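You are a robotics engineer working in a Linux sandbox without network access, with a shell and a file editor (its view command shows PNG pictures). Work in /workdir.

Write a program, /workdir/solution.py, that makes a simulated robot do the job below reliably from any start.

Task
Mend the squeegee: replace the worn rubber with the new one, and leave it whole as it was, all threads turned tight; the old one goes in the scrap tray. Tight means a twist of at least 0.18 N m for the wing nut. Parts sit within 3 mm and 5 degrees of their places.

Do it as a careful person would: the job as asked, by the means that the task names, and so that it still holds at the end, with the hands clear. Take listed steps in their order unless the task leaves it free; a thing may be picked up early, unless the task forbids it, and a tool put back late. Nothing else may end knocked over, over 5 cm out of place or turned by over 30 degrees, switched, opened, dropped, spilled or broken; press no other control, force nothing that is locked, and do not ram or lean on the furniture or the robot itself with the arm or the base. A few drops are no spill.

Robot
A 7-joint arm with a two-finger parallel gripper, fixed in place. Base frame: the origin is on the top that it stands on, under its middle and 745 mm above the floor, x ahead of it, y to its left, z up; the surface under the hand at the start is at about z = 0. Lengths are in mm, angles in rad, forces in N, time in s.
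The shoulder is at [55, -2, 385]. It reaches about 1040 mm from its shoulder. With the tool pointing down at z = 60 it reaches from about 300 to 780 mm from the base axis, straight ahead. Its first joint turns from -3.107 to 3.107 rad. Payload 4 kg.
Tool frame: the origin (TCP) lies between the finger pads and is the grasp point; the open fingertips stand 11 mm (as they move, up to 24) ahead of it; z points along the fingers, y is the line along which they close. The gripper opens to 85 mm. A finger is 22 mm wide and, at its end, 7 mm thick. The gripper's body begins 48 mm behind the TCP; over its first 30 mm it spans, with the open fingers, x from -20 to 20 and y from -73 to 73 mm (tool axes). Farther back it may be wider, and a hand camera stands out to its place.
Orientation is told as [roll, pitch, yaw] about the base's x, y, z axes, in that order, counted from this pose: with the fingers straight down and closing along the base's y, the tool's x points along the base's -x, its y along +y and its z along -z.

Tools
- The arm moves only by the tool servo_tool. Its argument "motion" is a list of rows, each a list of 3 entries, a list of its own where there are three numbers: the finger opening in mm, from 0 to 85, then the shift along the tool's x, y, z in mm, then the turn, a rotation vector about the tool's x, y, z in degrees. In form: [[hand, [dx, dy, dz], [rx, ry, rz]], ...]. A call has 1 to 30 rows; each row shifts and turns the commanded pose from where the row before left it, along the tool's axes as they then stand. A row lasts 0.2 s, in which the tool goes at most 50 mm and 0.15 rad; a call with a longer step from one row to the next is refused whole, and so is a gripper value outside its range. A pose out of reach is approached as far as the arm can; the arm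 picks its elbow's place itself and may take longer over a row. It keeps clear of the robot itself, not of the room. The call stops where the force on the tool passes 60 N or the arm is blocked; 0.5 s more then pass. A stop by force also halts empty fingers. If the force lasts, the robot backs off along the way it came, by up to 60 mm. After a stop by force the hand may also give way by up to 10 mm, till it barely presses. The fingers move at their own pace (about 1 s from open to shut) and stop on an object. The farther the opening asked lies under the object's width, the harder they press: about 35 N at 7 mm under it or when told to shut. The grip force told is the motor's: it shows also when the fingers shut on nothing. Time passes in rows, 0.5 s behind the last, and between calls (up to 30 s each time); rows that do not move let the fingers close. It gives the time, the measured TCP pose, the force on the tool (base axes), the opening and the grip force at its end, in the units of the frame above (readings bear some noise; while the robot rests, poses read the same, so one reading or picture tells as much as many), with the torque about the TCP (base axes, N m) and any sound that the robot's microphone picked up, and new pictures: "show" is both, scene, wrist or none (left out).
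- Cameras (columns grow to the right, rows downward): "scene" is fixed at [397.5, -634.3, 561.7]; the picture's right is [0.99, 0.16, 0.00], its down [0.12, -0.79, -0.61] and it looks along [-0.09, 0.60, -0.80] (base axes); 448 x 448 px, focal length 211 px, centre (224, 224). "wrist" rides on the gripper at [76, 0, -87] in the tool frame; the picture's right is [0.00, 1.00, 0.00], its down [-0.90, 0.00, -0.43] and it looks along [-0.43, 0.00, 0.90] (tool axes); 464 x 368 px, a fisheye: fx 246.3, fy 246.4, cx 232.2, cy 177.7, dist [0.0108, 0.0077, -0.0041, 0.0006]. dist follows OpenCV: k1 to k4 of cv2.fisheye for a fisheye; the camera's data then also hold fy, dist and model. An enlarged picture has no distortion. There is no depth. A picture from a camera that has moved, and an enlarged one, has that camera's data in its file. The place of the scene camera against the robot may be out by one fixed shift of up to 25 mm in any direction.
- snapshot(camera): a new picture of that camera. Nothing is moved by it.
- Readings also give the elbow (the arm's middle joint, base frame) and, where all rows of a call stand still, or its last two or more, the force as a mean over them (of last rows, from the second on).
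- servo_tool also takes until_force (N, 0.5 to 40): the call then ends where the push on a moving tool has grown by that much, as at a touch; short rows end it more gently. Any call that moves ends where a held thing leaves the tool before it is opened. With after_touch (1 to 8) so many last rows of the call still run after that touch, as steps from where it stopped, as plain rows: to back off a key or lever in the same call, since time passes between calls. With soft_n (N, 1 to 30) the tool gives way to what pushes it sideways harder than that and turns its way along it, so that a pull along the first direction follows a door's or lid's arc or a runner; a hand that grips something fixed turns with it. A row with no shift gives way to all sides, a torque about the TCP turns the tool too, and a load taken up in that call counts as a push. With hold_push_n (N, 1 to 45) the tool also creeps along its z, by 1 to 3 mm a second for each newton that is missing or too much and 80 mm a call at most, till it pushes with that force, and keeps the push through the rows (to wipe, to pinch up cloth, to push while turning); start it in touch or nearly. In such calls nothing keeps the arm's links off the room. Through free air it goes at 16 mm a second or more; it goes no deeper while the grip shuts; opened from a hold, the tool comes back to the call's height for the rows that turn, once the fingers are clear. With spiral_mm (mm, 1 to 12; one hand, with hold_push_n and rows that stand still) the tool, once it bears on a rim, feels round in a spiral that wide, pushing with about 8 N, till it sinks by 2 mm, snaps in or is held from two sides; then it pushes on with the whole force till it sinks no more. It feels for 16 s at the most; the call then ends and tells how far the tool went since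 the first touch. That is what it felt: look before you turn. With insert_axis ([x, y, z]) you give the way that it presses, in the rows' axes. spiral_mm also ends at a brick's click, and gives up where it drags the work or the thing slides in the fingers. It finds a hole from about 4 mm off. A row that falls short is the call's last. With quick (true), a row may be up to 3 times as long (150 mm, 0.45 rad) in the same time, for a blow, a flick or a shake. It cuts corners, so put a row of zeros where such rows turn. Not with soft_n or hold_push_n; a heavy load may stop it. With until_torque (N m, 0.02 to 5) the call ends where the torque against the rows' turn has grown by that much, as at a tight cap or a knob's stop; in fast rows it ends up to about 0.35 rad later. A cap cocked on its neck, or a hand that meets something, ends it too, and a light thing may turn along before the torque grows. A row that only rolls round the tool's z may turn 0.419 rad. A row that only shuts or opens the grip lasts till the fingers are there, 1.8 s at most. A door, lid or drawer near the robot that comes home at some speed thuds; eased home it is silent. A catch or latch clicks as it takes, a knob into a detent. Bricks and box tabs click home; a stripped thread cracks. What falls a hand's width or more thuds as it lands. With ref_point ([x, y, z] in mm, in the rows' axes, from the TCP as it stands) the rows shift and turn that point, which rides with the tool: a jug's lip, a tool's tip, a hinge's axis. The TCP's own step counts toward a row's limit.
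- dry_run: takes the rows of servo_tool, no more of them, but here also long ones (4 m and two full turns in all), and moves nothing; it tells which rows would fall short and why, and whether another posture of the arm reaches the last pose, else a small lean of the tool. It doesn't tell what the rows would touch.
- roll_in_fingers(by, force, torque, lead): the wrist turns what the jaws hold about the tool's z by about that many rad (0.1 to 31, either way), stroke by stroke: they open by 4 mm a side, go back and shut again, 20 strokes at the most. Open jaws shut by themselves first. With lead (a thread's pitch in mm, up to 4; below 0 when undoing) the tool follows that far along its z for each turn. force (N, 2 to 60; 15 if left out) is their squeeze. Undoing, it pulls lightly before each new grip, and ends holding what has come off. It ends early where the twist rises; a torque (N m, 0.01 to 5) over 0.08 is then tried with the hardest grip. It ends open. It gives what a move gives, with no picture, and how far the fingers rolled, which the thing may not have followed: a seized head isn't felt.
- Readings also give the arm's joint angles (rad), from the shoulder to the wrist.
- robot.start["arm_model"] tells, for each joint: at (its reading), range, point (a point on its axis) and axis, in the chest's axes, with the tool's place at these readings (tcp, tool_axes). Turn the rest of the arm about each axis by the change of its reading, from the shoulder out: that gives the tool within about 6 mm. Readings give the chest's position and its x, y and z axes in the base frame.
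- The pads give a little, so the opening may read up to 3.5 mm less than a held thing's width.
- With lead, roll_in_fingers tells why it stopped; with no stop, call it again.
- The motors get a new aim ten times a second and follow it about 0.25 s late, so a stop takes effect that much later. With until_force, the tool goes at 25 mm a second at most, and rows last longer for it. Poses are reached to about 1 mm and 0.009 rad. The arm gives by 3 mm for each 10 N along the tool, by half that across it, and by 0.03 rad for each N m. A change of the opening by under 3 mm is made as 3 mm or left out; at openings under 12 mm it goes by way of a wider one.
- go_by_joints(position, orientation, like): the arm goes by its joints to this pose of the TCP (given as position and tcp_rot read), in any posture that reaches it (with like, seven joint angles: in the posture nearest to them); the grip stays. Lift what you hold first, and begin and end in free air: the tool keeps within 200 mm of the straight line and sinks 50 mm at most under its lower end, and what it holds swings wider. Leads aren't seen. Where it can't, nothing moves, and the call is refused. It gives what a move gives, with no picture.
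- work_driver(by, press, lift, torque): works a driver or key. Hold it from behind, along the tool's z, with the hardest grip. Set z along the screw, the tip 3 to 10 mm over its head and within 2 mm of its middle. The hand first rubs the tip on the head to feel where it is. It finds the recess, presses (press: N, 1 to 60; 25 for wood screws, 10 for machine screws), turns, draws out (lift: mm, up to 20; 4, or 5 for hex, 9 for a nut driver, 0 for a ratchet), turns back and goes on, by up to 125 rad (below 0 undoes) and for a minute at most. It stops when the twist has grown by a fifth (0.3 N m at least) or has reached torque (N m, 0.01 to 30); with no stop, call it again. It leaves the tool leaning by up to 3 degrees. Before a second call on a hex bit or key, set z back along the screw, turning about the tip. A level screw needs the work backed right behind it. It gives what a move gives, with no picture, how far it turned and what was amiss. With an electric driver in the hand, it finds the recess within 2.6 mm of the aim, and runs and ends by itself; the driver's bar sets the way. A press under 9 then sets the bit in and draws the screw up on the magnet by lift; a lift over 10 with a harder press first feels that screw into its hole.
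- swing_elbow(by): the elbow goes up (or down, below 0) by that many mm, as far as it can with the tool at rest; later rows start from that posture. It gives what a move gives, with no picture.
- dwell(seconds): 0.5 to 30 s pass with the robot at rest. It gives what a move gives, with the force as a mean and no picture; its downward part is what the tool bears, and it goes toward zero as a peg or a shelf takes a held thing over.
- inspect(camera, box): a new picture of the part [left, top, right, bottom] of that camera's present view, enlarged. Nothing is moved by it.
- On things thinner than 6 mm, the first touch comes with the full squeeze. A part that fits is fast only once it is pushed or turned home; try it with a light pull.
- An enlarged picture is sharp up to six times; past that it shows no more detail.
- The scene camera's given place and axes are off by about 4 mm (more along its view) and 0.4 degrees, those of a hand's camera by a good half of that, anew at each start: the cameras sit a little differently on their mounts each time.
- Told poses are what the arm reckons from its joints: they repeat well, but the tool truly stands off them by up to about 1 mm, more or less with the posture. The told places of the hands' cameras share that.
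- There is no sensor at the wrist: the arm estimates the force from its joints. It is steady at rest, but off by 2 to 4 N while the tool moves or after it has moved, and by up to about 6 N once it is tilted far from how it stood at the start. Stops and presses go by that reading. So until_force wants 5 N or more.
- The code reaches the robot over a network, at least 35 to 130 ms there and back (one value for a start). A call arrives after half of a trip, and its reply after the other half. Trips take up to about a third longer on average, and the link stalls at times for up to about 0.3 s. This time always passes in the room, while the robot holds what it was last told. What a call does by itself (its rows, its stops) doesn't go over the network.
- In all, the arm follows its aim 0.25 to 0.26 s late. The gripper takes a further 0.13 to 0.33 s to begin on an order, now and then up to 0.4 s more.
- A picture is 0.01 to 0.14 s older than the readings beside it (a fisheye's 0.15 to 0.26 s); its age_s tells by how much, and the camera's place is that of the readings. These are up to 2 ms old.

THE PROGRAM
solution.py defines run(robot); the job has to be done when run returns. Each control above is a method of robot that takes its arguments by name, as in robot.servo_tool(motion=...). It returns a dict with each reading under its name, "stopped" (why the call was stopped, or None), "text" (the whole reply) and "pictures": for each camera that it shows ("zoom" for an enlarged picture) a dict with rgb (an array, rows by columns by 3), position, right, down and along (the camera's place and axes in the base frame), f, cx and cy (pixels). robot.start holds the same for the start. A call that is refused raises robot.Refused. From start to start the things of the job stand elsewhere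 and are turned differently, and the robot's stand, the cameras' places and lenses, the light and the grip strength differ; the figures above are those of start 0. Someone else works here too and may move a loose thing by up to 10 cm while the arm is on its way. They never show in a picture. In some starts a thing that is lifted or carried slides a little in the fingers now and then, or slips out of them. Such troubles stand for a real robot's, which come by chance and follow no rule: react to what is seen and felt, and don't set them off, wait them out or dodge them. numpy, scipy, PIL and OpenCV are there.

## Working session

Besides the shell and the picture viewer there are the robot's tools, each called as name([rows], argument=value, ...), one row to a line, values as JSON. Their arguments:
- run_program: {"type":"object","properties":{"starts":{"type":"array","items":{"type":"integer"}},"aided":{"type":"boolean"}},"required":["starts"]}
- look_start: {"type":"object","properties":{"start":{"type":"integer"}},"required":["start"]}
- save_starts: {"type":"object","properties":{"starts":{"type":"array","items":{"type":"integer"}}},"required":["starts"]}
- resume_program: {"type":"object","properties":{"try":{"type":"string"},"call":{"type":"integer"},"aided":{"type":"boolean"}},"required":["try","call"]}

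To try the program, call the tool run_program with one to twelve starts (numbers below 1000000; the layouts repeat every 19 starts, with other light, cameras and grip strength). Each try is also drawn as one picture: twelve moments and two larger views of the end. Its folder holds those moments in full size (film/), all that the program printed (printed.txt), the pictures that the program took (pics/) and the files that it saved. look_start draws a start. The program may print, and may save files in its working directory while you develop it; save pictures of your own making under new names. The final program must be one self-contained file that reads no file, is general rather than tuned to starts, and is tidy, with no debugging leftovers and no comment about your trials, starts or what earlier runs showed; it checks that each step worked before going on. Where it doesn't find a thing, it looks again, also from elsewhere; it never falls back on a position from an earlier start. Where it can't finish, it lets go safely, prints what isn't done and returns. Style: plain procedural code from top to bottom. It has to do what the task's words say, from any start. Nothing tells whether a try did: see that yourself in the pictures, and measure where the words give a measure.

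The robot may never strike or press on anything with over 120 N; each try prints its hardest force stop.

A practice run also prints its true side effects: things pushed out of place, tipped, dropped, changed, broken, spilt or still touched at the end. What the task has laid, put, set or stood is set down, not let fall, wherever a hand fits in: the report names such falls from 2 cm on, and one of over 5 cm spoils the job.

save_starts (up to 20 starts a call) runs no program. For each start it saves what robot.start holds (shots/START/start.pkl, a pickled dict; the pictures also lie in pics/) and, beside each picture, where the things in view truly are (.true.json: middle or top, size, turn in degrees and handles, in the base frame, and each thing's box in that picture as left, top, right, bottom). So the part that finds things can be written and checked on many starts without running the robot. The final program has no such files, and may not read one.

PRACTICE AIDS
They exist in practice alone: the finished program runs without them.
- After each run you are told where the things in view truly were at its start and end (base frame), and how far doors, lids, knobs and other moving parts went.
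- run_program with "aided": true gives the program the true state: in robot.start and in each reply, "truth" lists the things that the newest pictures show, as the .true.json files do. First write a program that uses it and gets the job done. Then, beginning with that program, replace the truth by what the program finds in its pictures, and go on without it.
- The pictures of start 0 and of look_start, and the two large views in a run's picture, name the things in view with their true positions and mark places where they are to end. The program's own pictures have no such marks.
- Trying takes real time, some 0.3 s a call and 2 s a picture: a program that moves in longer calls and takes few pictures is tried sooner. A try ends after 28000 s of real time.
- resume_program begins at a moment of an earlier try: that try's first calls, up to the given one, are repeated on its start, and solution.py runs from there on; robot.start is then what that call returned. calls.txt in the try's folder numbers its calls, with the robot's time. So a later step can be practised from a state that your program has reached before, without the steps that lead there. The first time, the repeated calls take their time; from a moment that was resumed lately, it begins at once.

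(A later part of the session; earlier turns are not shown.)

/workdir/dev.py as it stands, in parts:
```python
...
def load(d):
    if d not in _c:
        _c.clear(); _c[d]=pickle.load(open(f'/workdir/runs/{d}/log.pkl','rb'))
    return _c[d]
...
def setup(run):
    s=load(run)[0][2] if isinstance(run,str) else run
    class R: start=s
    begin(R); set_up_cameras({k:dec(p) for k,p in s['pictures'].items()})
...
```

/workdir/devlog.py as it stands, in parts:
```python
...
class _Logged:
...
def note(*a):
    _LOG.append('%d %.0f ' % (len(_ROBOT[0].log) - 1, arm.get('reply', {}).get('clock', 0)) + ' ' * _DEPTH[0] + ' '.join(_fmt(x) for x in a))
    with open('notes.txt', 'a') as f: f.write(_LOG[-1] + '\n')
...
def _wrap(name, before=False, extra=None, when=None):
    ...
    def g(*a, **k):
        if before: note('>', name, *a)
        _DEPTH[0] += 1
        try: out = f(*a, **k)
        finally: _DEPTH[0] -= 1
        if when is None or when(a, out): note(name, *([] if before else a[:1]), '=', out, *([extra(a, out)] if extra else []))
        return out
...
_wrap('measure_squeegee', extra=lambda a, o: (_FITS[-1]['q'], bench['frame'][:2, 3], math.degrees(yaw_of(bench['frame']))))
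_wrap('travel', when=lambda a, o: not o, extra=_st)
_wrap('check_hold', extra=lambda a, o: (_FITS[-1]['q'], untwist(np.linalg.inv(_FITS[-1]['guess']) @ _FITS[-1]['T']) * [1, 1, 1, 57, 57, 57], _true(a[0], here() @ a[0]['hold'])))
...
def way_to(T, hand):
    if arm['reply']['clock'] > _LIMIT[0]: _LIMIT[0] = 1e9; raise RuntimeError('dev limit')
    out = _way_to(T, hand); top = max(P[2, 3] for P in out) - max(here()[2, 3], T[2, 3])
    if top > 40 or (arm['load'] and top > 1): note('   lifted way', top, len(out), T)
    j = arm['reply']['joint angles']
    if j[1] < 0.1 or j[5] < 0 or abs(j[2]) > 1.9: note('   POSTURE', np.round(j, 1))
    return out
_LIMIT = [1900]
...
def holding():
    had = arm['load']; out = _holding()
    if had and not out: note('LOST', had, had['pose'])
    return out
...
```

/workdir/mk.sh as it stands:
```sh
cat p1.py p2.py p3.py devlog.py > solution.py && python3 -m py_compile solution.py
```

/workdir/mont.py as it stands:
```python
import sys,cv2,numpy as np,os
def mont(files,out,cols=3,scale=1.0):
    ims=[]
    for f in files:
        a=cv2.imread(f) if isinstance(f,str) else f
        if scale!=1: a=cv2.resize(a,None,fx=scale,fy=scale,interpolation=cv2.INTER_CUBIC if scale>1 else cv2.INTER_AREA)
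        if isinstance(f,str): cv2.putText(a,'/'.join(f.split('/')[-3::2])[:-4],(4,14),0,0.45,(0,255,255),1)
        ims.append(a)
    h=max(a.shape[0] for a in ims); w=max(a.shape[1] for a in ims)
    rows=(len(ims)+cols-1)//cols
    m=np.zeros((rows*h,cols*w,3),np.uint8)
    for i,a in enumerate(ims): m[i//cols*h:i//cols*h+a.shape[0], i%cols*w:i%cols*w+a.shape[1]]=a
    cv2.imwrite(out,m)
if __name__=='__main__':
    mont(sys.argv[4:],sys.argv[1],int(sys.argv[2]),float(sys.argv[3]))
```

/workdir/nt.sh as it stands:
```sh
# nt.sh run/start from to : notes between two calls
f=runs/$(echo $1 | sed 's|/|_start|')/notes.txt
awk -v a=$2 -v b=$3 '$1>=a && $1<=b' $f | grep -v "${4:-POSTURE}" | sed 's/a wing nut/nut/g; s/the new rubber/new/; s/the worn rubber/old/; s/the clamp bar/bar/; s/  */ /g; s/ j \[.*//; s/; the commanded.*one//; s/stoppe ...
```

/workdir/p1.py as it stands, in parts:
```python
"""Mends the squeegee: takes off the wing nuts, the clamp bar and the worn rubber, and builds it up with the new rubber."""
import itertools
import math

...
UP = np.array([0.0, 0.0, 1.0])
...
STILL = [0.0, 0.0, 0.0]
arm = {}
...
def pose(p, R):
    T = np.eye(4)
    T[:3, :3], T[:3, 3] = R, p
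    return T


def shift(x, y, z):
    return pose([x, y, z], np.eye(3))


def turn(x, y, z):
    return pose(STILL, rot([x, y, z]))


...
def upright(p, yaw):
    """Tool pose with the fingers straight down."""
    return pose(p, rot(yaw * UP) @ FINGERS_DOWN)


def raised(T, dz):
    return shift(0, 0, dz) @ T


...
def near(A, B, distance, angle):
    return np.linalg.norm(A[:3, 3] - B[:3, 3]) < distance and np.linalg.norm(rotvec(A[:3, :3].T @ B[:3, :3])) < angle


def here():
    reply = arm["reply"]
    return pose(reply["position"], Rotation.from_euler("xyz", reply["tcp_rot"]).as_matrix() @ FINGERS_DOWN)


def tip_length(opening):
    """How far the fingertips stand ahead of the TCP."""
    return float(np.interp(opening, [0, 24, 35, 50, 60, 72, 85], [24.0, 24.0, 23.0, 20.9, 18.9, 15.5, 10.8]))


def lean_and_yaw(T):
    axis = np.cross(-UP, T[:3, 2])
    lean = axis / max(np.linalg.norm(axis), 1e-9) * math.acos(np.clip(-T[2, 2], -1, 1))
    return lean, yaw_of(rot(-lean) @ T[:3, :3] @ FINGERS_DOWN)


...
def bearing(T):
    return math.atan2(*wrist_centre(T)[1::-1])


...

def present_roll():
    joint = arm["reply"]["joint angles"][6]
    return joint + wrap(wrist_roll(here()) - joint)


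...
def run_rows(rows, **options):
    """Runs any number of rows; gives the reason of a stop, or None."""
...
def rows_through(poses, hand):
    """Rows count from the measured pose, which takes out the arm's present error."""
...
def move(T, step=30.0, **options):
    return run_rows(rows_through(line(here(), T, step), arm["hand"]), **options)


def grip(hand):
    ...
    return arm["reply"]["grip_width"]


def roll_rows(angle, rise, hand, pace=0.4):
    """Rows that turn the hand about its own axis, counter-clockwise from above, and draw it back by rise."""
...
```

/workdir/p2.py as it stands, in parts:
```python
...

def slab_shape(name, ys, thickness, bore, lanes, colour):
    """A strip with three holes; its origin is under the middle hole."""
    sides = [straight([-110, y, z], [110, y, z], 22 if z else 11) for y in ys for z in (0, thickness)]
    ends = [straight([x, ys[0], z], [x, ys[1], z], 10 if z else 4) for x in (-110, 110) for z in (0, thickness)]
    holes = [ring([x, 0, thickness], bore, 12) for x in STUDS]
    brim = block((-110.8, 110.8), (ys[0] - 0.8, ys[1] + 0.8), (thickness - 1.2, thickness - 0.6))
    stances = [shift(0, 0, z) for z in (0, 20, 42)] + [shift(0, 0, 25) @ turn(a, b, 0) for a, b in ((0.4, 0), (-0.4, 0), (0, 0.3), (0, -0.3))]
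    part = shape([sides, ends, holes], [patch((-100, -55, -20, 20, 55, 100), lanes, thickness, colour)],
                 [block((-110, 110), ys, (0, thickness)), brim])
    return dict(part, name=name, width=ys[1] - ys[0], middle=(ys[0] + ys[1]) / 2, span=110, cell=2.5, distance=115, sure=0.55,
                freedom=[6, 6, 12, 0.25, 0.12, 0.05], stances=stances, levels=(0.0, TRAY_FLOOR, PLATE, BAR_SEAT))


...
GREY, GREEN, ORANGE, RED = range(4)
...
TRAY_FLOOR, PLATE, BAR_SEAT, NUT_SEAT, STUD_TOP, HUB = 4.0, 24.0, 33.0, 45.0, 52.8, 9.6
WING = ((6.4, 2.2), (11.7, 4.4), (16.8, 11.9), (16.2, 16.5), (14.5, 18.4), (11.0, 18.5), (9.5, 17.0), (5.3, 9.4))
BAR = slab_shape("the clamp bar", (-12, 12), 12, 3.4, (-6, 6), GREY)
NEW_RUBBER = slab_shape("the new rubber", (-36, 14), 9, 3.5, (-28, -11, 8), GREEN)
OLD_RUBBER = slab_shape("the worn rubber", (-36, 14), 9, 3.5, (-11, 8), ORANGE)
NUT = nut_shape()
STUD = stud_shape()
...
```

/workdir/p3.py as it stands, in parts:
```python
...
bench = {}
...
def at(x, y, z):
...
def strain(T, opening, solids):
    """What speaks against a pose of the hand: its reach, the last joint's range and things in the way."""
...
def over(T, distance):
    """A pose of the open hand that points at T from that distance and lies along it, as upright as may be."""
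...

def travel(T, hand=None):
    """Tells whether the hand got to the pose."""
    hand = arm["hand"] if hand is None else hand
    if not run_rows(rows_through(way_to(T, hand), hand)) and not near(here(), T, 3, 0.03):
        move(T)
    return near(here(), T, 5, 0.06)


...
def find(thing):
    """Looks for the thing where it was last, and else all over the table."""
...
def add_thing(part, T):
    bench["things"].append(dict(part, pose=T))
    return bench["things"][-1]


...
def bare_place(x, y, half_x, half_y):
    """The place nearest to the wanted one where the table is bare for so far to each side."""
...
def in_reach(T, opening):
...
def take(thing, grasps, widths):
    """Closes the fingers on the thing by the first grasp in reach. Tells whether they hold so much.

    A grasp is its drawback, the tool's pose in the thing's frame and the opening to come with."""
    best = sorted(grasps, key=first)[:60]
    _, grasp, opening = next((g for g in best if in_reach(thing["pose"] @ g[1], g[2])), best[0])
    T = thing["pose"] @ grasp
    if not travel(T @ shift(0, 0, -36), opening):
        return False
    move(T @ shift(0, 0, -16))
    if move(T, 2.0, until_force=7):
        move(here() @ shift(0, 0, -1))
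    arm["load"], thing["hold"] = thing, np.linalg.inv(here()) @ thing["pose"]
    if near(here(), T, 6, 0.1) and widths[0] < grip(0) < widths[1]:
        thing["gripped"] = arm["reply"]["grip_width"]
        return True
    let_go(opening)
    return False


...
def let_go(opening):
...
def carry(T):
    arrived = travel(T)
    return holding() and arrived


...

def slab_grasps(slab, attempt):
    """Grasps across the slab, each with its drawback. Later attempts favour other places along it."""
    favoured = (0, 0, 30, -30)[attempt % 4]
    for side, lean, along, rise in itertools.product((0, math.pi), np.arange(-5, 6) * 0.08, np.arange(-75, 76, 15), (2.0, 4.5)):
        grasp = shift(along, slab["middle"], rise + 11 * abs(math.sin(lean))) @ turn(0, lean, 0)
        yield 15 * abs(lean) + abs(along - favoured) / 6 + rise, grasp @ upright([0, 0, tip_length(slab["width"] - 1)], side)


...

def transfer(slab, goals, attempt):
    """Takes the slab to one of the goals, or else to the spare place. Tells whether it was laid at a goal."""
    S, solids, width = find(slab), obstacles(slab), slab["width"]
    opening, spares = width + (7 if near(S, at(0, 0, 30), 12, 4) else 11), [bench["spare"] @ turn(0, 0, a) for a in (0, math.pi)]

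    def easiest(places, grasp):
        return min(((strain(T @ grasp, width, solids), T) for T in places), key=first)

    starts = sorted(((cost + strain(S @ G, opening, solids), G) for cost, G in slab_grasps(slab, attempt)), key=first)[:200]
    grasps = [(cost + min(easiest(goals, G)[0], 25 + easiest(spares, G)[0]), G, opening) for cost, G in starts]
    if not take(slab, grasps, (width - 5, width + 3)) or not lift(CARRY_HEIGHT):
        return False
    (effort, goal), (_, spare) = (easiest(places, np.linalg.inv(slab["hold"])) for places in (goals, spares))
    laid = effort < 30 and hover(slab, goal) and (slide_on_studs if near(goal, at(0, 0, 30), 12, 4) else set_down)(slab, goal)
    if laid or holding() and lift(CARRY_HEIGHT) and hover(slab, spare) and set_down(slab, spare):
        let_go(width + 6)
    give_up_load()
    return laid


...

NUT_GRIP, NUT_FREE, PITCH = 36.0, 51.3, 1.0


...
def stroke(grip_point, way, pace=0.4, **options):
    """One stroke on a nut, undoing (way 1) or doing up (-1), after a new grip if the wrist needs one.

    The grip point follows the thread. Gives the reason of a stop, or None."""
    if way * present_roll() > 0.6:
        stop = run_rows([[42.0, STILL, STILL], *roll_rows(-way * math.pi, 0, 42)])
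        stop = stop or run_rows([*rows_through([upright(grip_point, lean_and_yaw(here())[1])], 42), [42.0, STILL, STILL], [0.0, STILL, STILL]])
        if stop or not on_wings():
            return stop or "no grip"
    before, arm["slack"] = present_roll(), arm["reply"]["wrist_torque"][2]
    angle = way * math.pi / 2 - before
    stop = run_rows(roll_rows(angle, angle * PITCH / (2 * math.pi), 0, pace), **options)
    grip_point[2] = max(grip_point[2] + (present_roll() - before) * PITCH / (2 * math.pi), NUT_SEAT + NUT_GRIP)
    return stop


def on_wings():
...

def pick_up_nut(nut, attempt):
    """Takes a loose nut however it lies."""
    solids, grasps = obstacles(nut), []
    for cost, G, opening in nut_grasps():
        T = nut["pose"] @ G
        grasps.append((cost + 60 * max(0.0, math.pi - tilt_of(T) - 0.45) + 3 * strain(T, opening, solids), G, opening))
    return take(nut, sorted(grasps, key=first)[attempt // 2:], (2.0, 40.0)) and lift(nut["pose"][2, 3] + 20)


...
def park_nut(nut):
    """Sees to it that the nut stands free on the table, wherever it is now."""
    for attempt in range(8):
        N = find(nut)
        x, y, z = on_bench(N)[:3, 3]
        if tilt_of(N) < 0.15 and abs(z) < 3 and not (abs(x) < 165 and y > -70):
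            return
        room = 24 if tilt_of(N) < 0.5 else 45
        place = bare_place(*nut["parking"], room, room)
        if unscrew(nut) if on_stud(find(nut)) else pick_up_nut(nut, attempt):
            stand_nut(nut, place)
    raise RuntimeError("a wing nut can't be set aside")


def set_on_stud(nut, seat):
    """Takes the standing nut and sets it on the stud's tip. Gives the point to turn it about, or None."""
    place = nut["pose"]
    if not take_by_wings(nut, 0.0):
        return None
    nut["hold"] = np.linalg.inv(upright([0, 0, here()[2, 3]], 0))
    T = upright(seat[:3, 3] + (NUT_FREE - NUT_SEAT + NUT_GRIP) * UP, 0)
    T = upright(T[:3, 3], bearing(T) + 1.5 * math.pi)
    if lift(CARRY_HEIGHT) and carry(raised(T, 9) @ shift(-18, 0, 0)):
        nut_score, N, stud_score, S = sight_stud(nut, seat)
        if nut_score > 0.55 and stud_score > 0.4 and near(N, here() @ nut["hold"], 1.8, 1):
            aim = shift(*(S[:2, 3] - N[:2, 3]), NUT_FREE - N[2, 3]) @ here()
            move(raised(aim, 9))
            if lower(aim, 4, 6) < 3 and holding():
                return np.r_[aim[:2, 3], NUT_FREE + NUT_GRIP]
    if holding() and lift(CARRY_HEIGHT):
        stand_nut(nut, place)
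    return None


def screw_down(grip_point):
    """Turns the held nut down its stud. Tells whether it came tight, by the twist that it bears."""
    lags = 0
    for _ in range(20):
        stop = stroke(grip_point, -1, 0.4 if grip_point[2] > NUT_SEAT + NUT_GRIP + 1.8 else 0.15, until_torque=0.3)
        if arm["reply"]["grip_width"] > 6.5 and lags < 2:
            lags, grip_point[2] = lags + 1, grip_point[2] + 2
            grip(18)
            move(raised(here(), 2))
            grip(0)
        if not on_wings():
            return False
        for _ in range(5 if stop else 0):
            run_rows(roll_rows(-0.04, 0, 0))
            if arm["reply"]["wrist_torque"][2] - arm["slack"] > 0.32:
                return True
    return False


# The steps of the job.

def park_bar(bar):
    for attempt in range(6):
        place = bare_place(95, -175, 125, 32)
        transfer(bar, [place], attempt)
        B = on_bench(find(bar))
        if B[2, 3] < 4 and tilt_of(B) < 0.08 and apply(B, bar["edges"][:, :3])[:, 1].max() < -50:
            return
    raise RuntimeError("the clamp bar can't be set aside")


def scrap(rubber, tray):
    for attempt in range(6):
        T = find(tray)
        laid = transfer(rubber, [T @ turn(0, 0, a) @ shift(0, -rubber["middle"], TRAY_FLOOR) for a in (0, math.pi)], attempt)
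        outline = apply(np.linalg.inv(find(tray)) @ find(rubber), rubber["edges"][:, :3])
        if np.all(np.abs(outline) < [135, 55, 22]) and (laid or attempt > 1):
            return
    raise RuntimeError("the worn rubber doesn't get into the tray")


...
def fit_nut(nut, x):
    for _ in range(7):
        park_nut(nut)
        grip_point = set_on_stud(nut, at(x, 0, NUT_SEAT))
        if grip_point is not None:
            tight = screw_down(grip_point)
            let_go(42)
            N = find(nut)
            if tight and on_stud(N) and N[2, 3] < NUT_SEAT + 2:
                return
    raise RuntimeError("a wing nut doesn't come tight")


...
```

```bash
cd /workdir && sh nt.sh 011/17 545 640 | grep -v stroke; echo; sh nt.sh 011/3 495 575 | grep -v stroke;  echo; sh nt.sh 011/3 700 730| grep -v stroke
```

```text
546 1069 study nut = (0.76 <-0.5 0.2 45.0 y-107.7 t0.0>) err [-0.3, 0.3, 0.2] yaw 0 tilt 0
546 1069 fit_nut = None
546 1069 > fit_nut nut 75.0
546 1069 > park_nut nut
552 1079 study nut = (0.05 <151.7 -108.7 -0.0 y69.4 t0.0>) err [-77.2, 4.3, 0.2] yaw 4 tilt 0
552 1079 SEARCH nut <155.7 -104.0 -0.0 y-119.8 t0.0>
555 1086 candidate <179.3 -60.2 54.9 y90.1 t93.6>
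567 1096 study nut = (0.32 <186.4 -48.5 57.4 y89.6 t89.1>) err [-33.2, 64.4, 48.5] yaw 25 tilt 0
567 1096 candidate <186.8 -56.9 34.7 y138.6 t98.6>
579 1108 study nut = (0.34 <195.5 -59.3 35.1 y141.9 t89.1>) err [-27.6, 60.9, 26.3] yaw 77 tilt 0
588 1120 candidate <189.3 7.5 -1.0 y-90.1 t7.7>
594 1125 study nut = (0.36 <189.4 3.0 -0.0 y-89.5 t0.0>) err [-39.5, 116.0, 0.2] yaw 25 tilt 0
594 1125 candidate <109.3 5.1 0.7 y87.5 t2.2>
600 1131 study nut = (0.32 <109.4 2.2 -0.0 y89.3 t0.0>) err [109.5, 2.2, -44.8] yaw 17 tilt 0
603 1136 candidate <228.8 -112.2 0.3 y-115.5 t0.6>
609 1145 study nut = (0.79 <228.8 -112.3 -0.0 y-115.0 t0.0>) err [-0.2, 0.7, 0.2] yaw -0 tilt 0
609 1145 park_nut = None
614 1156 take nut = True ([-0.19, -0.36, 36.5] lean 0.0 roll -1.57 p [689.7, -295.9, 36.4] F [0.3, 0.5, 1.5] Tz 0.08 w 3.5
618 1165 sight_stud nut = (0.65 <68.9 -14.5 60.3 y-111.3 t0.3> 0.76 <74.3 0.6 45.0 y-0.0 t0.0>) (in hand [-2.29, -0.69] err [0.1, 2.6, 2.5] yaw -0 tilt 1)
619 1166 > stand_nut nut <228.8 -112.3 -0.0 y-115.0 t0.0>
623 1171 STOP row 9: touch () p [690.0, -295.9, 38.4] F [0.3, -0.1, 0.7] Tz 0.16 w 3.5
623 1174 lower <228.8 -112.3 36.4 y60.0 t180.0> = 2.0 p [690.0, -295.9, 38.4] F [0.3, -0.1, 0.7] Tz 0.16 w 3.5
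625 1176 stand_nut = None
625 1176 set_on_stud nut = None
625 1176 > park_nut nut
631 1181 study nut = (0.79 <228.8 -111.3 -0.0 y-120.2 t0.0>) err [-0.2, 0.7, 0.2] yaw -0 tilt 0
631 1181 park_nut = None
636 1188 take nut = True ([0.72, -0.67, 35.1] lean 0.0 roll 1.48 p [688.9, -295.6, 35.0] F [-0.7, 1.0, 0.4] Tz 0.08 w 3.5
640 1194 sight_stud nut = (0.68 <67.9 -15.7 60.6 y-111.0 t0.0> 0.77 <74.7 0.9 45.0 y-0.0 t0.0>) (in hand [-0.71, -0.7] err [-0.0, 1.4, -0.2] yaw 0 tilt 1)

501 926 study nut = (0.8 <-75.3 -0.0 45.0 y-145.9 t0.0>) err [1.6, 0.1, 0.2] yaw -1 tilt 0
501 926 > park_nut nut
507 931 study nut = (0.82 <-75.3 0.0 45.0 y-145.8 t0.0>) err [1.6, 0.1, 0.2] yaw -1 tilt 0
510 938 bare_place 43.75 = <45.0 -105.0 0.0 y0.0 t0.0>
516 945 study nut = (0.82 <-75.2 -0.0 45.0 y-145.9 t0.0>) err [1.7, 0.1, 0.2] yaw -1 tilt 0
521 952 take nut = True ([0.04, 0.7, 36.8] lean 0.01 roll 1.0 p [386.9, -135.4, 81.7] F [1.2, 1.1, 1.7] Tz 0.03 w 3.7
565 1071 comes_off = True p [402.1, -134.1, 92.3] F [0.1, -1.0, -1.5] Tz 0.14 w 3.7
566 1072 unscrew nut = True
566 1072 > stand_nut nut <45.0 -105.0 0.0 y0.0 t0.0>
570 1076 STOP row 10: touch () p [507.4, -239.5, 37.0] F [-1.3, -2.1, 1.6] Tz 0.18 w 3.7
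570 1079 lower <45.0 -105.0 37.2 y60.0 t180.0> = -0.2 p [507.4, -239.5, 37.0] F [-1.3, -2.1, 1.6] Tz 0.18 w 3.7
572 1081 stand_nut = None

705 1368 study nut = (0.08 <154.4 -121.5 0.0 y-94.6 t0.0>) err [12.7, 39.2, 0.2] yaw 23 tilt 0
705 1368 SEARCH nut <154.9 -106.4 0.0 y58.8 t0.0>
708 1375 candidate <142.4 -161.2 0.2 y-117.3 t0.5>
714 1381 study nut = (0.74 <142.9 -161.2 0.0 y-117.6 t0.0>) err [1.3, -0.5, 0.2] yaw -0 tilt 0
714 1381 park_nut = None
719 1388 take nut = True ([0.14, -0.12, 34.9] lean 0.0 roll -1.55 p [605.0, -295.6, 34.7] F [1.8, -0.1, -0.8] Tz 0.12 w 3.7
723 1397 sight_stud nut = (0.8 <70.9 -16.9 62.4 y-106.1 t0.5> 0.72 <74.3 -1.4 45.0 y-0.0 t0.0>) (in hand [-0.54, 0.5] err [0.9, -0.4, -0.4] yaw -1 tilt 0)
727 1402 lower <73.8 -2.0 86.0 y73.9 t179.5> = -0.6 p [535.5, -136.8, 85.4] F [-0.9, -0.1, 4.2] Tz 0.19 w 3.7
727 1402 set_on_stud nut = [535.73, -136.5, 87.3]
```

```bash
cd /workdir && cat > t17.py <<'E'
from dev import *
import glob
for f in sorted(glob.glob('runs/%s_start*/log.pkl'%sys.argv[1])):
    d=f.split('/')[1]; L=load(d); setup(d); out=[]
    for k,(n,kw,r) in enumerate(L):
        if n=='servo_tool':
            arm['reply']=r; j=r['joint angles']; out.append((k,j[6]-present_roll(),j[1],j[2],j[4],j[5]))
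    o=np.array(out); a=np.abs(o[:,1])
    print(d,'pct',np.percentile(a,[50,90,99,100]),'n>1.0',(a>1).sum(),'n>1.3',(a>1.3).sum(),'minj2',o[:,2].min(),'max|j3|',np.abs(o[:,3]).max(),'min j6',o[:,5].min(), 'calls>1.0', o[a>1.0,0][:12].astype(int))
print(arm['hand_length'])
E
python3 t17.py 011
```

```text
011_start0 pct [0.56 1.08 1.26 1.35] n>1.0 63 n>1.3 2 minj2 0.337 max|j3| 1.112 min j6 0.037 calls>1.0 [22 59 68 72 73 74 75 78 81 84 87 90]
011_start1 pct [0.37 0.81 1.04 1.1 ] n>1.0 10 n>1.3 0 minj2 0.393 max|j3| 1.199 min j6 -0.086 calls>1.0 [65 68 71 74 77 80 83 86 89 92]
011_start10 pct [0.39 0.87 1.51 1.83] n>1.0 25 n>1.3 7 minj2 0.363 max|j3| 1.557 min j6 0.14 calls>1.0 [35 38 41 44 47 50 56 59 63 64 65 66]
011_start11 pct [0.38 0.7  1.01 1.06] n>1.0 8 n>1.3 0 minj2 0.396 max|j3| 0.724 min j6 0.218 calls>1.0 [441 444 445 446 447 449 450 456]
011_start17 pct [0.51 1.06 1.22 1.34] n>1.0 60 n>1.3 1 minj2 0.361 max|j3| 1.213 min j6 -0.361 calls>1.0 [ 68  71  74  77  80  83  86  89  92  95  98 101]
011_start18 pct [0.44 0.78 0.87 0.9 ] n>1.0 0 n>1.3 0 minj2 0.443 max|j3| 0.869 min j6 -0.099 calls>1.0 []
011_start2 pct [0.94 1.98 2.49 2.57] n>1.0 243 n>1.3 239 minj2 0.253 max|j3| 2.005 min j6 -2.047 calls>1.0 [ 20 357 367 368 369 370 371 372 382 388 392 393]
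011_start3 pct [0.5  1.12 1.27 1.29] n>1.0 119 n>1.3 0 minj2 0.412 max|j3| 1.21 min j6 0.201 calls>1.0 [436 439 440 441 442 444 445 447 448 450 451 453]
011_start4 pct [0.41 0.65 0.88 1.04] n>1.0 2 n>1.3 0 minj2 0.265 max|j3| 0.951 min j6 0.115 calls>1.0 [479 480]
011_start5 pct [0.44 0.94 1.09 1.11] n>1.0 36 n>1.3 0 minj2 0.328 max|j3| 1.459 min j6 -0.171 calls>1.0 [70 71 73 74 76 77 79 80 82 83 85 86]
011_start6 pct [0.38 0.88 1.02 1.07] n>1.0 8 n>1.3 0 minj2 0.318 max|j3| 1.031 min j6 0.131 calls>1.0 [69 72 75 78 81 84 87 90]
011_start8 pct [0.53 2.   2.08 2.21] n>1.0 274 n>1.3 274 minj2 0.272 max|j3| 2.054 min j6 -2.051 calls>1.0 [623 626 630 631 632 633 634 635 636 637 638 639]
309.50027463638867
```

```bash
cd /workdir && cp p1.py old/p1_v11.py && cp p2.py old/p2_v11.py && cp p3.py old/p3_v11.py && python3 - <<'E'
import re
def sub(f,a,b,n=1):
    s=open(f).read(); assert s.count(a)>=1,(f,a); assert n!=1 or s.count(a)==1,(f,a,s.count(a)); open(f,'w').write(s.replace(a,b))
# levels
sub('p2.py','def slab_shape(name, ys, thickness, bore, lanes, colour):','def slab_shape(name, ys, thickness, bore, lanes, colour, levels):')
sub('p2.py','levels=(0.0, TRAY_FLOOR, PLATE, BAR_SEAT))','levels=levels)')
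sub('p2.py','(-6, 6), GREY)\nNEW','(-6, 6), GREY, (0.0, BAR_SEAT))\nNEW')
sub('p2.py','(-28, -11, 8), GREEN)','(-28, -11, 8), GREEN, (0.0, PLATE))')
sub('p2.py','(-11, 8), ORANGE)\nNUT','(-11, 8), ORANGE, (0.0, TRAY_FLOOR, PLATE))\nNUT')
# posture
sub('p3.py','''def travel(T, hand=None):
    """Tells whether the hand got to the pose."""
    hand = arm["hand"] if hand is None else hand
    if not run_rows(rows_through(way_to(T, hand), hand)) and not near(here(), T, 3, 0.03):
        move(T)
    return near(here(), T, 5, 0.06)
''','''def go_to(T, hand):
    """Tells whether the hand got to the pose."""
    if not run_rows(rows_through(way_to(T, hand), hand)) and not near(here(), T, 3, 0.03):
        move(T)
    return near(here(), T, 5, 0.06)


def untangle():
    """Near its base the arm may turn its wrist or shoulder over. Then it takes up its usual posture, high above the table."""
    joints = arm["reply"]["joint angles"]
    if joints[1] > 0 and abs(joints[6] - present_roll()) < 1.5:
        return False
    T = facing(at(0, -150, 280)[:3, 3], 0.0)
    go_to(T, arm["hand"])
    if near(here(), T, 60, 4):
        with contextlib.suppress(arm["robot"].Refused):
            arm["reply"] = arm["robot"].go_by_joints(position=T[:3, 3].tolist(), orientation=[0.0, 0.0, lean_and_yaw(T)[1]],
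                                                     like=[bearing(T), 0.6, 0.0, 1.4, 0.0, 1.15, 0.0])
    return True


def travel(T, hand):
    untangle()
    return go_to(T, hand)
''')
sub('p1.py','import itertools\n','import contextlib\nimport itertools\n')
sub('p1.py','''def present_roll():''','''def facing(p, roll):
    """Tool pose with the fingers straight down and the last joint at about that angle."""
    return upright(p, bearing(upright(p, 0)) + math.pi + roll)


def present_roll():''')
sub('p3.py','''    T = upright(seat[:3, 3] + (NUT_FREE - NUT_SEAT + NUT_GRIP) * UP, 0)
    T = upright(T[:3, 3], bearing(T) + 1.5 * math.pi)
''','''    T = facing(seat[:3, 3] + (NUT_FREE - NUT_SEAT + NUT_GRIP) * UP, math.pi / 2)
''')
sub('p3.py','''    arrived = travel(T)
    return holding() and arrived''','''    arrived = go_to(T, arm["hand"]) or holding() and untangle() and holding() and go_to(T, arm["hand"])
    return holding() and arrived''')
# grasps that missed
sub('p3.py','''    bench["things"].append(dict(part, pose=T))''','''    bench["things"].append(dict(part, pose=T, misses=[]))''')
sub('p3.py','''    """Closes the fingers on the thing by the first grasp in reach. Tells whether they hold so much.

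    A grasp is its drawback, the tool's pose in the thing's frame and the opening to come with."""
    best = sorted(grasps, key=first)[:60]
    _, grasp, opening = next((g for g in best if in_reach(thing["pose"] @ g[1], g[2])), best[0])
    T = thing["pose"] @ grasp
    if not travel(T @ shift(0, 0, -36), opening):
        return False
    move(T @ shift(0, 0, -16))
    if move(T, 2.0, until_force=7):
        move(here() @ shift(0, 0, -1))
    arm["load"], thing["hold"] = thing, np.linalg.inv(here()) @ thing["pose"]
    if near(here(), T, 6, 0.1) and widths[0] < grip(0) < widths[1]:
        thing["gripped"] = arm["reply"]["grip_width"]
        return True
    let_go(opening)
    return False
''','''    """Closes the fingers on the thing by the best grasp in reach, shunning those that missed. Tells whether they hold so much.

    A grasp is its drawback, the tool's pose in the thing's frame and the opening to come with."""
    def drawback(grasp):
        return grasp[0] + 12 * sum(near(thing["pose"] @ grasp[1], T, 0.3 * thing["span"], 4) for T in thing["misses"])

    untangle()
    best = sorted(grasps, key=drawback)[:60]
    _, grasp, opening = next((g for g in best if in_reach(thing["pose"] @ g[1], g[2])), best[0])
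    T = thing["pose"] @ grasp
    if go_to(T @ shift(0, 0, -36), opening):
        move(T @ shift(0, 0, -16))
        if move(T, 2.0, until_force=7):
            move(here() @ shift(0, 0, -1))
        arm["load"], thing["hold"] = thing, np.linalg.inv(here()) @ thing["pose"]
        if near(here(), T, 4, 0.1) and widths[0] < grip(0) < widths[1]:
            thing["gripped"] = arm["reply"]["grip_width"]
            return True
        let_go(opening)
    thing["misses"].append(T)
    return False
''')
sub('p3.py','''def slab_grasps(slab, attempt):
    """Grasps across the slab, each with its drawback. Later attempts favour other places along it."""
    favoured = (0, 0, 30, -30)[attempt % 4]
    for side, lean, along, rise in itertools.product((0, math.pi), np.arange(-5, 6) * 0.08, np.arange(-75, 76, 15), (2.0, 4.5)):
        grasp = shift(along, slab["middle"], rise + 11 * abs(math.sin(lean))) @ turn(0, lean, 0)
        yield 15 * abs(lean) + abs(along - favoured) / 6 + rise, grasp @ upright([0, 0, tip_length(slab["width"] - 1)], side)
''','''def slab_grasps(slab):
    """Grasps across the slab, each with its drawback."""
    for side, lean, along in itertools.product((0, math.pi), np.arange(-5, 6) * 0.08, np.arange(-75, 76, 15)):
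        grasp = shift(along, slab["middle"], 1.6 + 11 * abs(math.sin(lean))) @ turn(0, lean, 0)
        yield 15 * abs(lean) + abs(along) / 6, grasp @ upright([0, 0, tip_length(slab["width"] - 1)], side)
''')
sub('p3.py','def transfer(slab, goals, attempt):','def transfer(slab, goals):')
sub('p3.py','''    starts = sorted(((cost + strain(S @ G, opening, solids), G) for cost, G in slab_grasps(slab, attempt)), key=first)[:200]
    grasps = [(cost + min(easiest(goals, G)[0], 25 + easiest(spares, G)[0]), G, opening) for cost, G in starts]
''','''    grasps = [(cost + strain(S @ G, opening, solids) + min(easiest(goals, G)[0], 25 + easiest(spares, G)[0]), G, opening)
              for cost, G in slab_grasps(slab)]
''')
sub('p3.py','def pick_up_nut(nut, attempt):','def pick_up_nut(nut):')
sub('p3.py','take(nut, sorted(grasps, key=first)[attempt // 2:], (2.0, 40.0))','take(nut, grasps, (2.0, 40.0))')
sub('p3.py','''    for attempt in range(8):
        N = find(nut)''','''    for _ in range(8):
        N = find(nut)''')
sub('p3.py','else pick_up_nut(nut, attempt):','else pick_up_nut(nut):')
sub('p3.py','''    for attempt in range(6):
        place = bare_place(95, -175, 125, 32)
        transfer(bar, [place], attempt)''','''    for _ in range(6):
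        transfer(bar, [bare_place(95, -175, 125, 32)])''')
sub('p3.py','for a in (0, math.pi)], attempt)','for a in (0, math.pi)])')
sub('p3.py','''    for attempt in range(6):
        transfer(slab, [at(0, 0, level)], attempt)''','''    for _ in range(6):
        transfer(slab, [at(0, 0, level)])''')
# tightness
sub('p3.py','''    before, arm["slack"] = present_roll(), arm["reply"]["wrist_torque"][2]
''','''    before = present_roll()
''')
s=open('p3.py').read()
a=s.index('def screw_down'); b=s.index('# The steps of the job.')
s=s[:a]+'''def comes_tight(nut):
    """Turns on in small steps till the nut bears a firm twist, or pries the fingers apart. Tells whether it did."""
    for _ in range(14):
        if arm["reply"]["wrist_torque"][2] > FIRM_TWIST or arm["reply"]["grip_width"] > nut["gripped"] + 0.8:
            return True
        run_rows(roll_rows(-0.035, 0, 0))
    return False


def screw_down(nut, grip_point):
    """Turns the held nut down its stud. Tells whether it came tight."""
    lags = 0
    for _ in range(22):
        seating = grip_point[2] < NUT_SEAT + NUT_GRIP + 1.8
        stop = stroke(grip_point, -1, 0.15 if seating else 0.4, until_torque=0.3)
        if arm["reply"]["grip_width"] > 6.5 and lags < 2:
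            lags, grip_point[2] = lags + 1, grip_point[2] + 2
            grip(18)
            move(raised(here(), 2))
            grip(0)
        elif not on_wings():
            return False
        elif seating and (stop or arm["reply"]["wrist_torque"][2] > FIRM_TWIST / 2) and comes_tight(nut):
            return True
    return False


'''+s[b:]
s=s.replace('NUT_GRIP, NUT_FREE, PITCH = 36.0, 51.3, 1.0','NUT_GRIP, NUT_FREE, PITCH = 36.0, 51.3, 1.0\nFIRM_TWIST = 0.45  # N m as read; the reading may be 0.2 out, and 0.18 is asked')
s=s.replace('tight = screw_down(grip_point)','tight = screw_down(nut, grip_point)')
open('p3.py','w').write(s)
sub('devlog.py',"_wrap('travel', when=lambda a, o: not o, extra=_st)","_wrap('go_to', when=lambda a, o: not o, extra=_st)\n_wrap('untangle', when=lambda a, o: o, extra=_st)\n_wrap('comes_tight', extra=_st)")
sub('devlog.py',"    if j[1] < 0.1 or j[5] < 0 or abs(j[2]) > 1.9: note('   POSTURE', np.round(j, 1))\n","")
E
sh mk.sh; grep -n "travel(" p3.py; cat ev.sh; cat ev.py
```

```text
106:def travel(T, hand):
130:        travel(over(at(0, -30, 0) @ turn(0, 0, math.pi / 2), 280), 85)
151:        travel(T, 85)
173:        travel(T, 85)
188:            travel(P, 85)
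222:        travel(over(tile @ shift(0, -back, 0) @ turn(0, 0, math.pi / 2), height), 85)
250:    travel(over(at(0, -120, 0) @ turn(0, 0, math.pi / 2), 300), 85)
259:    travel(over(at(x, y, 0) @ turn(0, 0, math.pi / 2), 220), 85)
# ev.sh run : the unusual events of each start
for d in runs/$1_start*; do echo "== $d"; grep -E "LOST|SEARCH|POSTURE|REACH|= False|= None.*set_on|set_on_stud.*None|lifted way|left the tool|thud|crack|blocked|passed|Error|TRY" $d/notes.txt | sed 's/ j \[.*//; s/a wing nut/nut/g; s/the new rubber/new/; s/the worn rubber/old/; s/the clamp bar/bar/; s/  */ /g; s/ F \[.*\] Tz [-0-9.]*//' | cut -c1-${2:-150} | head -${3:-14}; done
import pickle,sys,numpy as np
def events(d,full=False):
    L=pickle.load(open(f'runs/{d}/log.pkl','rb'))
    prev=None
    for i,(n,kw,r) in enumerate(L):
        extra=[l for l in r['text'].split('\n') if l.split(':')[0] not in ('clock','position','tcp_rot','contact_force','wrist_torque','grip_width','grasp_force','joint angles','elbow','chest position','chest axes') and not l.startswith('joints allow') and 'changed by as much' not in l and 'torque grew' not in l and 'mean' not in l and n not in('inspect','snapshot')]
        lost = prev is not None and n=='servo_tool' and prev['grasp_force']>20 and prev['grip_width']>2 and all(m[0]==0 for m in kw['motion']) and r['grip_width']<prev['grip_width']-2
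        if extra or lost: print(d,i,r['clock'],'LOST' if lost else '',r['position'],r['grip_width'],[e[:110] for e in extra])
        if n=='servo_tool': prev=r
if __name__=='__main__':
    for d in sys.argv[1:]: events(d)
```

```bash
cd /workdir && python3 - <<'E'
def sub(f,a,b,n=1):
    s=open(f).read(); assert s.count(a)>=1,(f,a); assert n!=1 or s.count(a)==1,(f,a,s.count(a)); open(f,'w').write(s.replace(a,b))
import re
s=open('p3.py').read()
s=re.sub(r'(travel\(.*), 85\)\n',r'\1)\n',s)
s=s.replace('''def travel(T, hand):
    untangle()
    return go_to(T, hand)
''','''def travel(T):
    untangle()
    go_to(T, 85)
''')
s=s.replace('''        if arm["reply"]["wrist_torque"][2] > FIRM_TWIST or arm["reply"]["grip_width"] > nut["gripped"] + 0.8:''','''        if arm["reply"]["wrist_torque"][2] > FIRM_TWIST or on_wings() and arm["reply"]["grip_width"] > nut["gripped"] + 0.8:''')
s=s.replace('''until_torque=0.3)
        if arm''','''until_torque=0.3)
        if seating and (stop or arm["reply"]["wrist_torque"][2] > FIRM_TWIST / 2) and comes_tight(nut):
            return True
        if arm''')
s=s.replace('''        elif seating and (stop or arm["reply"]["wrist_torque"][2] > FIRM_TWIST / 2) and comes_tight(nut):
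            return True
''','')
open('p3.py','w').write(s)
E
sh mk.sh; grep -n "travel(" p3.py; python3 - <<'E'
import pickle,glob
for f in sorted(glob.glob('/workdir/runs/*/log.pkl')):
    L=pickle.load(open(f,'rb'))
    for k,(n,kw,r) in enumerate(L):
        if n=='servo_tool' and r['stopped'] and 'left the tool' in r['stopped']:
            p=[x[2] for x in L[:k] if x[0]=='servo_tool'][-1]
            print(f.split('/')[3],k,r['stopped'][:20],'of',len(kw['motion']),'w',p['grip_width'],'from',p['position'],'to',r['position'])
E
```

```text
106:def travel(T):
130:        travel(over(at(0, -30, 0) @ turn(0, 0, math.pi / 2), 280))
151:        travel(T)
173:        travel(T)
188:            travel(P)
222:        travel(over(tile @ shift(0, -back, 0) @ turn(0, 0, math.pi / 2), height))
250:    travel(over(at(0, -120, 0) @ turn(0, 0, math.pi / 2), 300))
259:    travel(over(at(x, y, 0) @ turn(0, 0, math.pi / 2), 220))
006_start0 201 stopped in row 5: th of 5 w 23.9 from [429.8, -395.1, 25.7] to [429.3, -395.8, 84.7]
006_start0 278 stopped in row 13: t of 13 w 3.6 from [359.3, -235.1, 79.6] to [365.9, -238.2, 88.5]
006_start0 283 stopped in row 4: th of 21 w 0.0 from [365.8, -238.0, 88.5] to [366.6, -238.6, 88.5]
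006_start1 230 stopped in row 13: t of 13 w 3.6 from [384.8, 214.5, 79.6] to [391.4, 219.3, 88.7]
006_start1 233 stopped in row 3: th of 21 w 0.0 from [391.7, 220.0, 88.5] to [391.4, 218.9, 88.5]
006_start11 275 stopped in row 13: t of 21 w 3.6 from [284.0, 359.9, 79.9] to [285.9, 363.1, 88.0]
006_start13 314 stopped in row 6: th of 21 w 0.0 from [535.4, -235.0, 82.7] to [534.8, -235.5, 82.7]
006_start14 237 stopped in row 19: t of 21 w 3.6 from [335.1, -234.8, 80.8] to [331.4, -234.4, 89.0]
006_start3 181 stopped in row 24: t of 25 w 48.1 from [307.6, -381.7, 97.4] to [470.3, -146.3, 95.1]
006_start3 215 stopped in row 3: th of 5 w 0.0 from [467.3, -239.6, 47.4] to [470.6, -241.2, 70.0]
006_start3 237 stopped in row 3: th of 21 w 0.0 from [385.5, -135.5, 75.5] to [384.6, -134.4, 75.8]
006_start8 148 stopped in row 1: th of 18 w 40.8 from [491.2, 246.6, 88.1] to [490.2, 246.3, 87.1]
006_start8 257 stopped in row 5: th of 5 w 3.6 from [438.4, 324.4, 37.0] to [438.7, 324.0, 103.8]
006_start8 276 stopped in row 15: t of 21 w 0.0 from [489.8, 234.9, 77.8] to [489.6, 235.4, 77.8]
006_start8 316 stopped in row 13: t of 21 w 3.6 from [415.1, 234.6, 87.2] to [418.8, 237.5, 95.5]
006_start9 273 stopped in row 13: t of 13 w 3.6 from [410.1, -185.4, 79.5] to [417.7, -188.0, 88.4]
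006_start9 276 stopped in row 4: th of 21 w 0.0 from [417.9, -187.7, 88.3] to [418.1, -188.4, 88.6]
006_start9 287 stopped in row 4: th of 5 w 0.0 from [409.4, -206.1, 56.3] to [410.3, -200.2, 85.6]
009_start1 119 stopped in row 5: th of 10 w 3.6 from [386.0, 215.5, 103.5] to [458.1, 151.8, 103.7]
009_start10 840 stopped in row 12: t of 12 w 3.6 from [386.4, 211.1, 87.1] to [374.4, 222.8, 84.3]
009_start2 495 stopped in row 1: th of 1 w 61.1 from [194.2, 243.1, 37.8] to [191.8, 244.0, 41.4]
009_start2 633 stopped in row 30: t of 30 w 48.1 from [267.1, 92.6, 227.8] to [275.4, 2.6, 428.6]
009_start2 803 stopped in row 8: th of 8 w 3.6 from [352.2, 226.4, 85.1] to [359.7, 227.1, 89.9]
009_start2 1011 stopped in row 3: th of 9 w 3.6 from [361.9, 216.1, 95.5] to [406.6, 172.3, 104.0]
009_start4 80 stopped in row 6: th of 8 w 3.5 from [374.1, 231.9, 82.7] to [375.8, 231.9, 83.3]
009_start4 362 stopped in row 5: th of 8 w 4.0 from [527.2, 234.8, 83.2] to [531.5, 234.3, 83.1]
009_start4 447 stopped in row 5: th of 8 w 3.5 from [534.8, 215.6, 86.8] to [535.0, 215.5, 87.3]
009_start4 775 stopped in row 5: th of 10 w 3.5 from [385.5, 218.5, 101.7] to [452.9, 157.4, 103.0]
009_start4 907 stopped in row 7: th of 8 w 3.5 from [500.6, 45.8, 36.9] to [500.9, 46.4, 85.2]
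011_start11 645 stopped in row 1: th of 1 w 18.4 from [284.5, 436.6, 83.9] to [285.7, 437.3, 86.6]
011_start2 370 stopped in row 1: th of 1 w 61.6 from [194.1, 256.4, 35.4] to [194.1, 255.0, 41.2]
011_start2 402 stopped in row 4: th of 29 w 48.4 from [315.9, 203.3, 83.6] to [316.1, 203.4, 79.9]
011_start8 571 stopped in row 6: th of 8 w 3.6 from [333.4, 340.6, 36.5] to [333.1, 340.6, 75.3]
011_start8 838 stopped in row 6: th of 8 w 3.6 from [333.8, 340.9, 35.8] to [334.0, 340.9, 74.8]
```

```bash
cd /workdir && cat > old/trial_drop.py <<'E'
import random as _random
_rng = _random.Random(_START)
_lift0, _carry0, _rr = lift, carry, run_rows
_drop = {'on': False, 'done': {}}
_LIMIT[0] = 2600
_P = {'a wing nut': 0.22, 'the clamp bar': 0.4, 'the new rubber': 0.4, 'the worn rubber': 0.4}
def _arm_drop():
    t = arm['load']
    _drop['on'] = bool(t) and _drop['done'].get(id(t), 0) < 2 - (t['name'][4] in 'nw') and _rng.random() < _P[t['name']]
def run_rows(rows, **o):
    if _drop['on'] and arm['load'] and len(rows) > 1:
        _drop['on'] = False; t = arm['load']; _drop['done'][id(t)] = _drop['done'].get(id(t), 0) + 1
        k = _rng.randrange(len(rows) // 2 if _drop['lift'] else 1, len(rows) + 1)
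        w = float(t['gripped'] + 8)
        _rr(rows[:k] + [[w, r[1], r[2]] for r in rows[k:k + 2]] + [[w, STILL, STILL]])
        note('FORCED DROP', t, here() @ t['hold'])
        _rr([[0.0, STILL, STILL]])
        return 'dropped'
    return _rr(rows, **o)
def lift(h):
    _arm_drop(); _drop['lift'] = True
    try: return _lift0(h)
    finally: _drop['on'] = False
def carry(T):
    _arm_drop(); _drop['lift'] = False
    try: return _carry0(T)
    finally: _drop['on'] = False
E
cp old/trial_drop.py trial.py; sed -i 's/LOST|SEARCH|POSTURE/FORCED|untangle|LOST|SEARCH/' ev.sh; sh mk.sh
```

```text
(no output)
```

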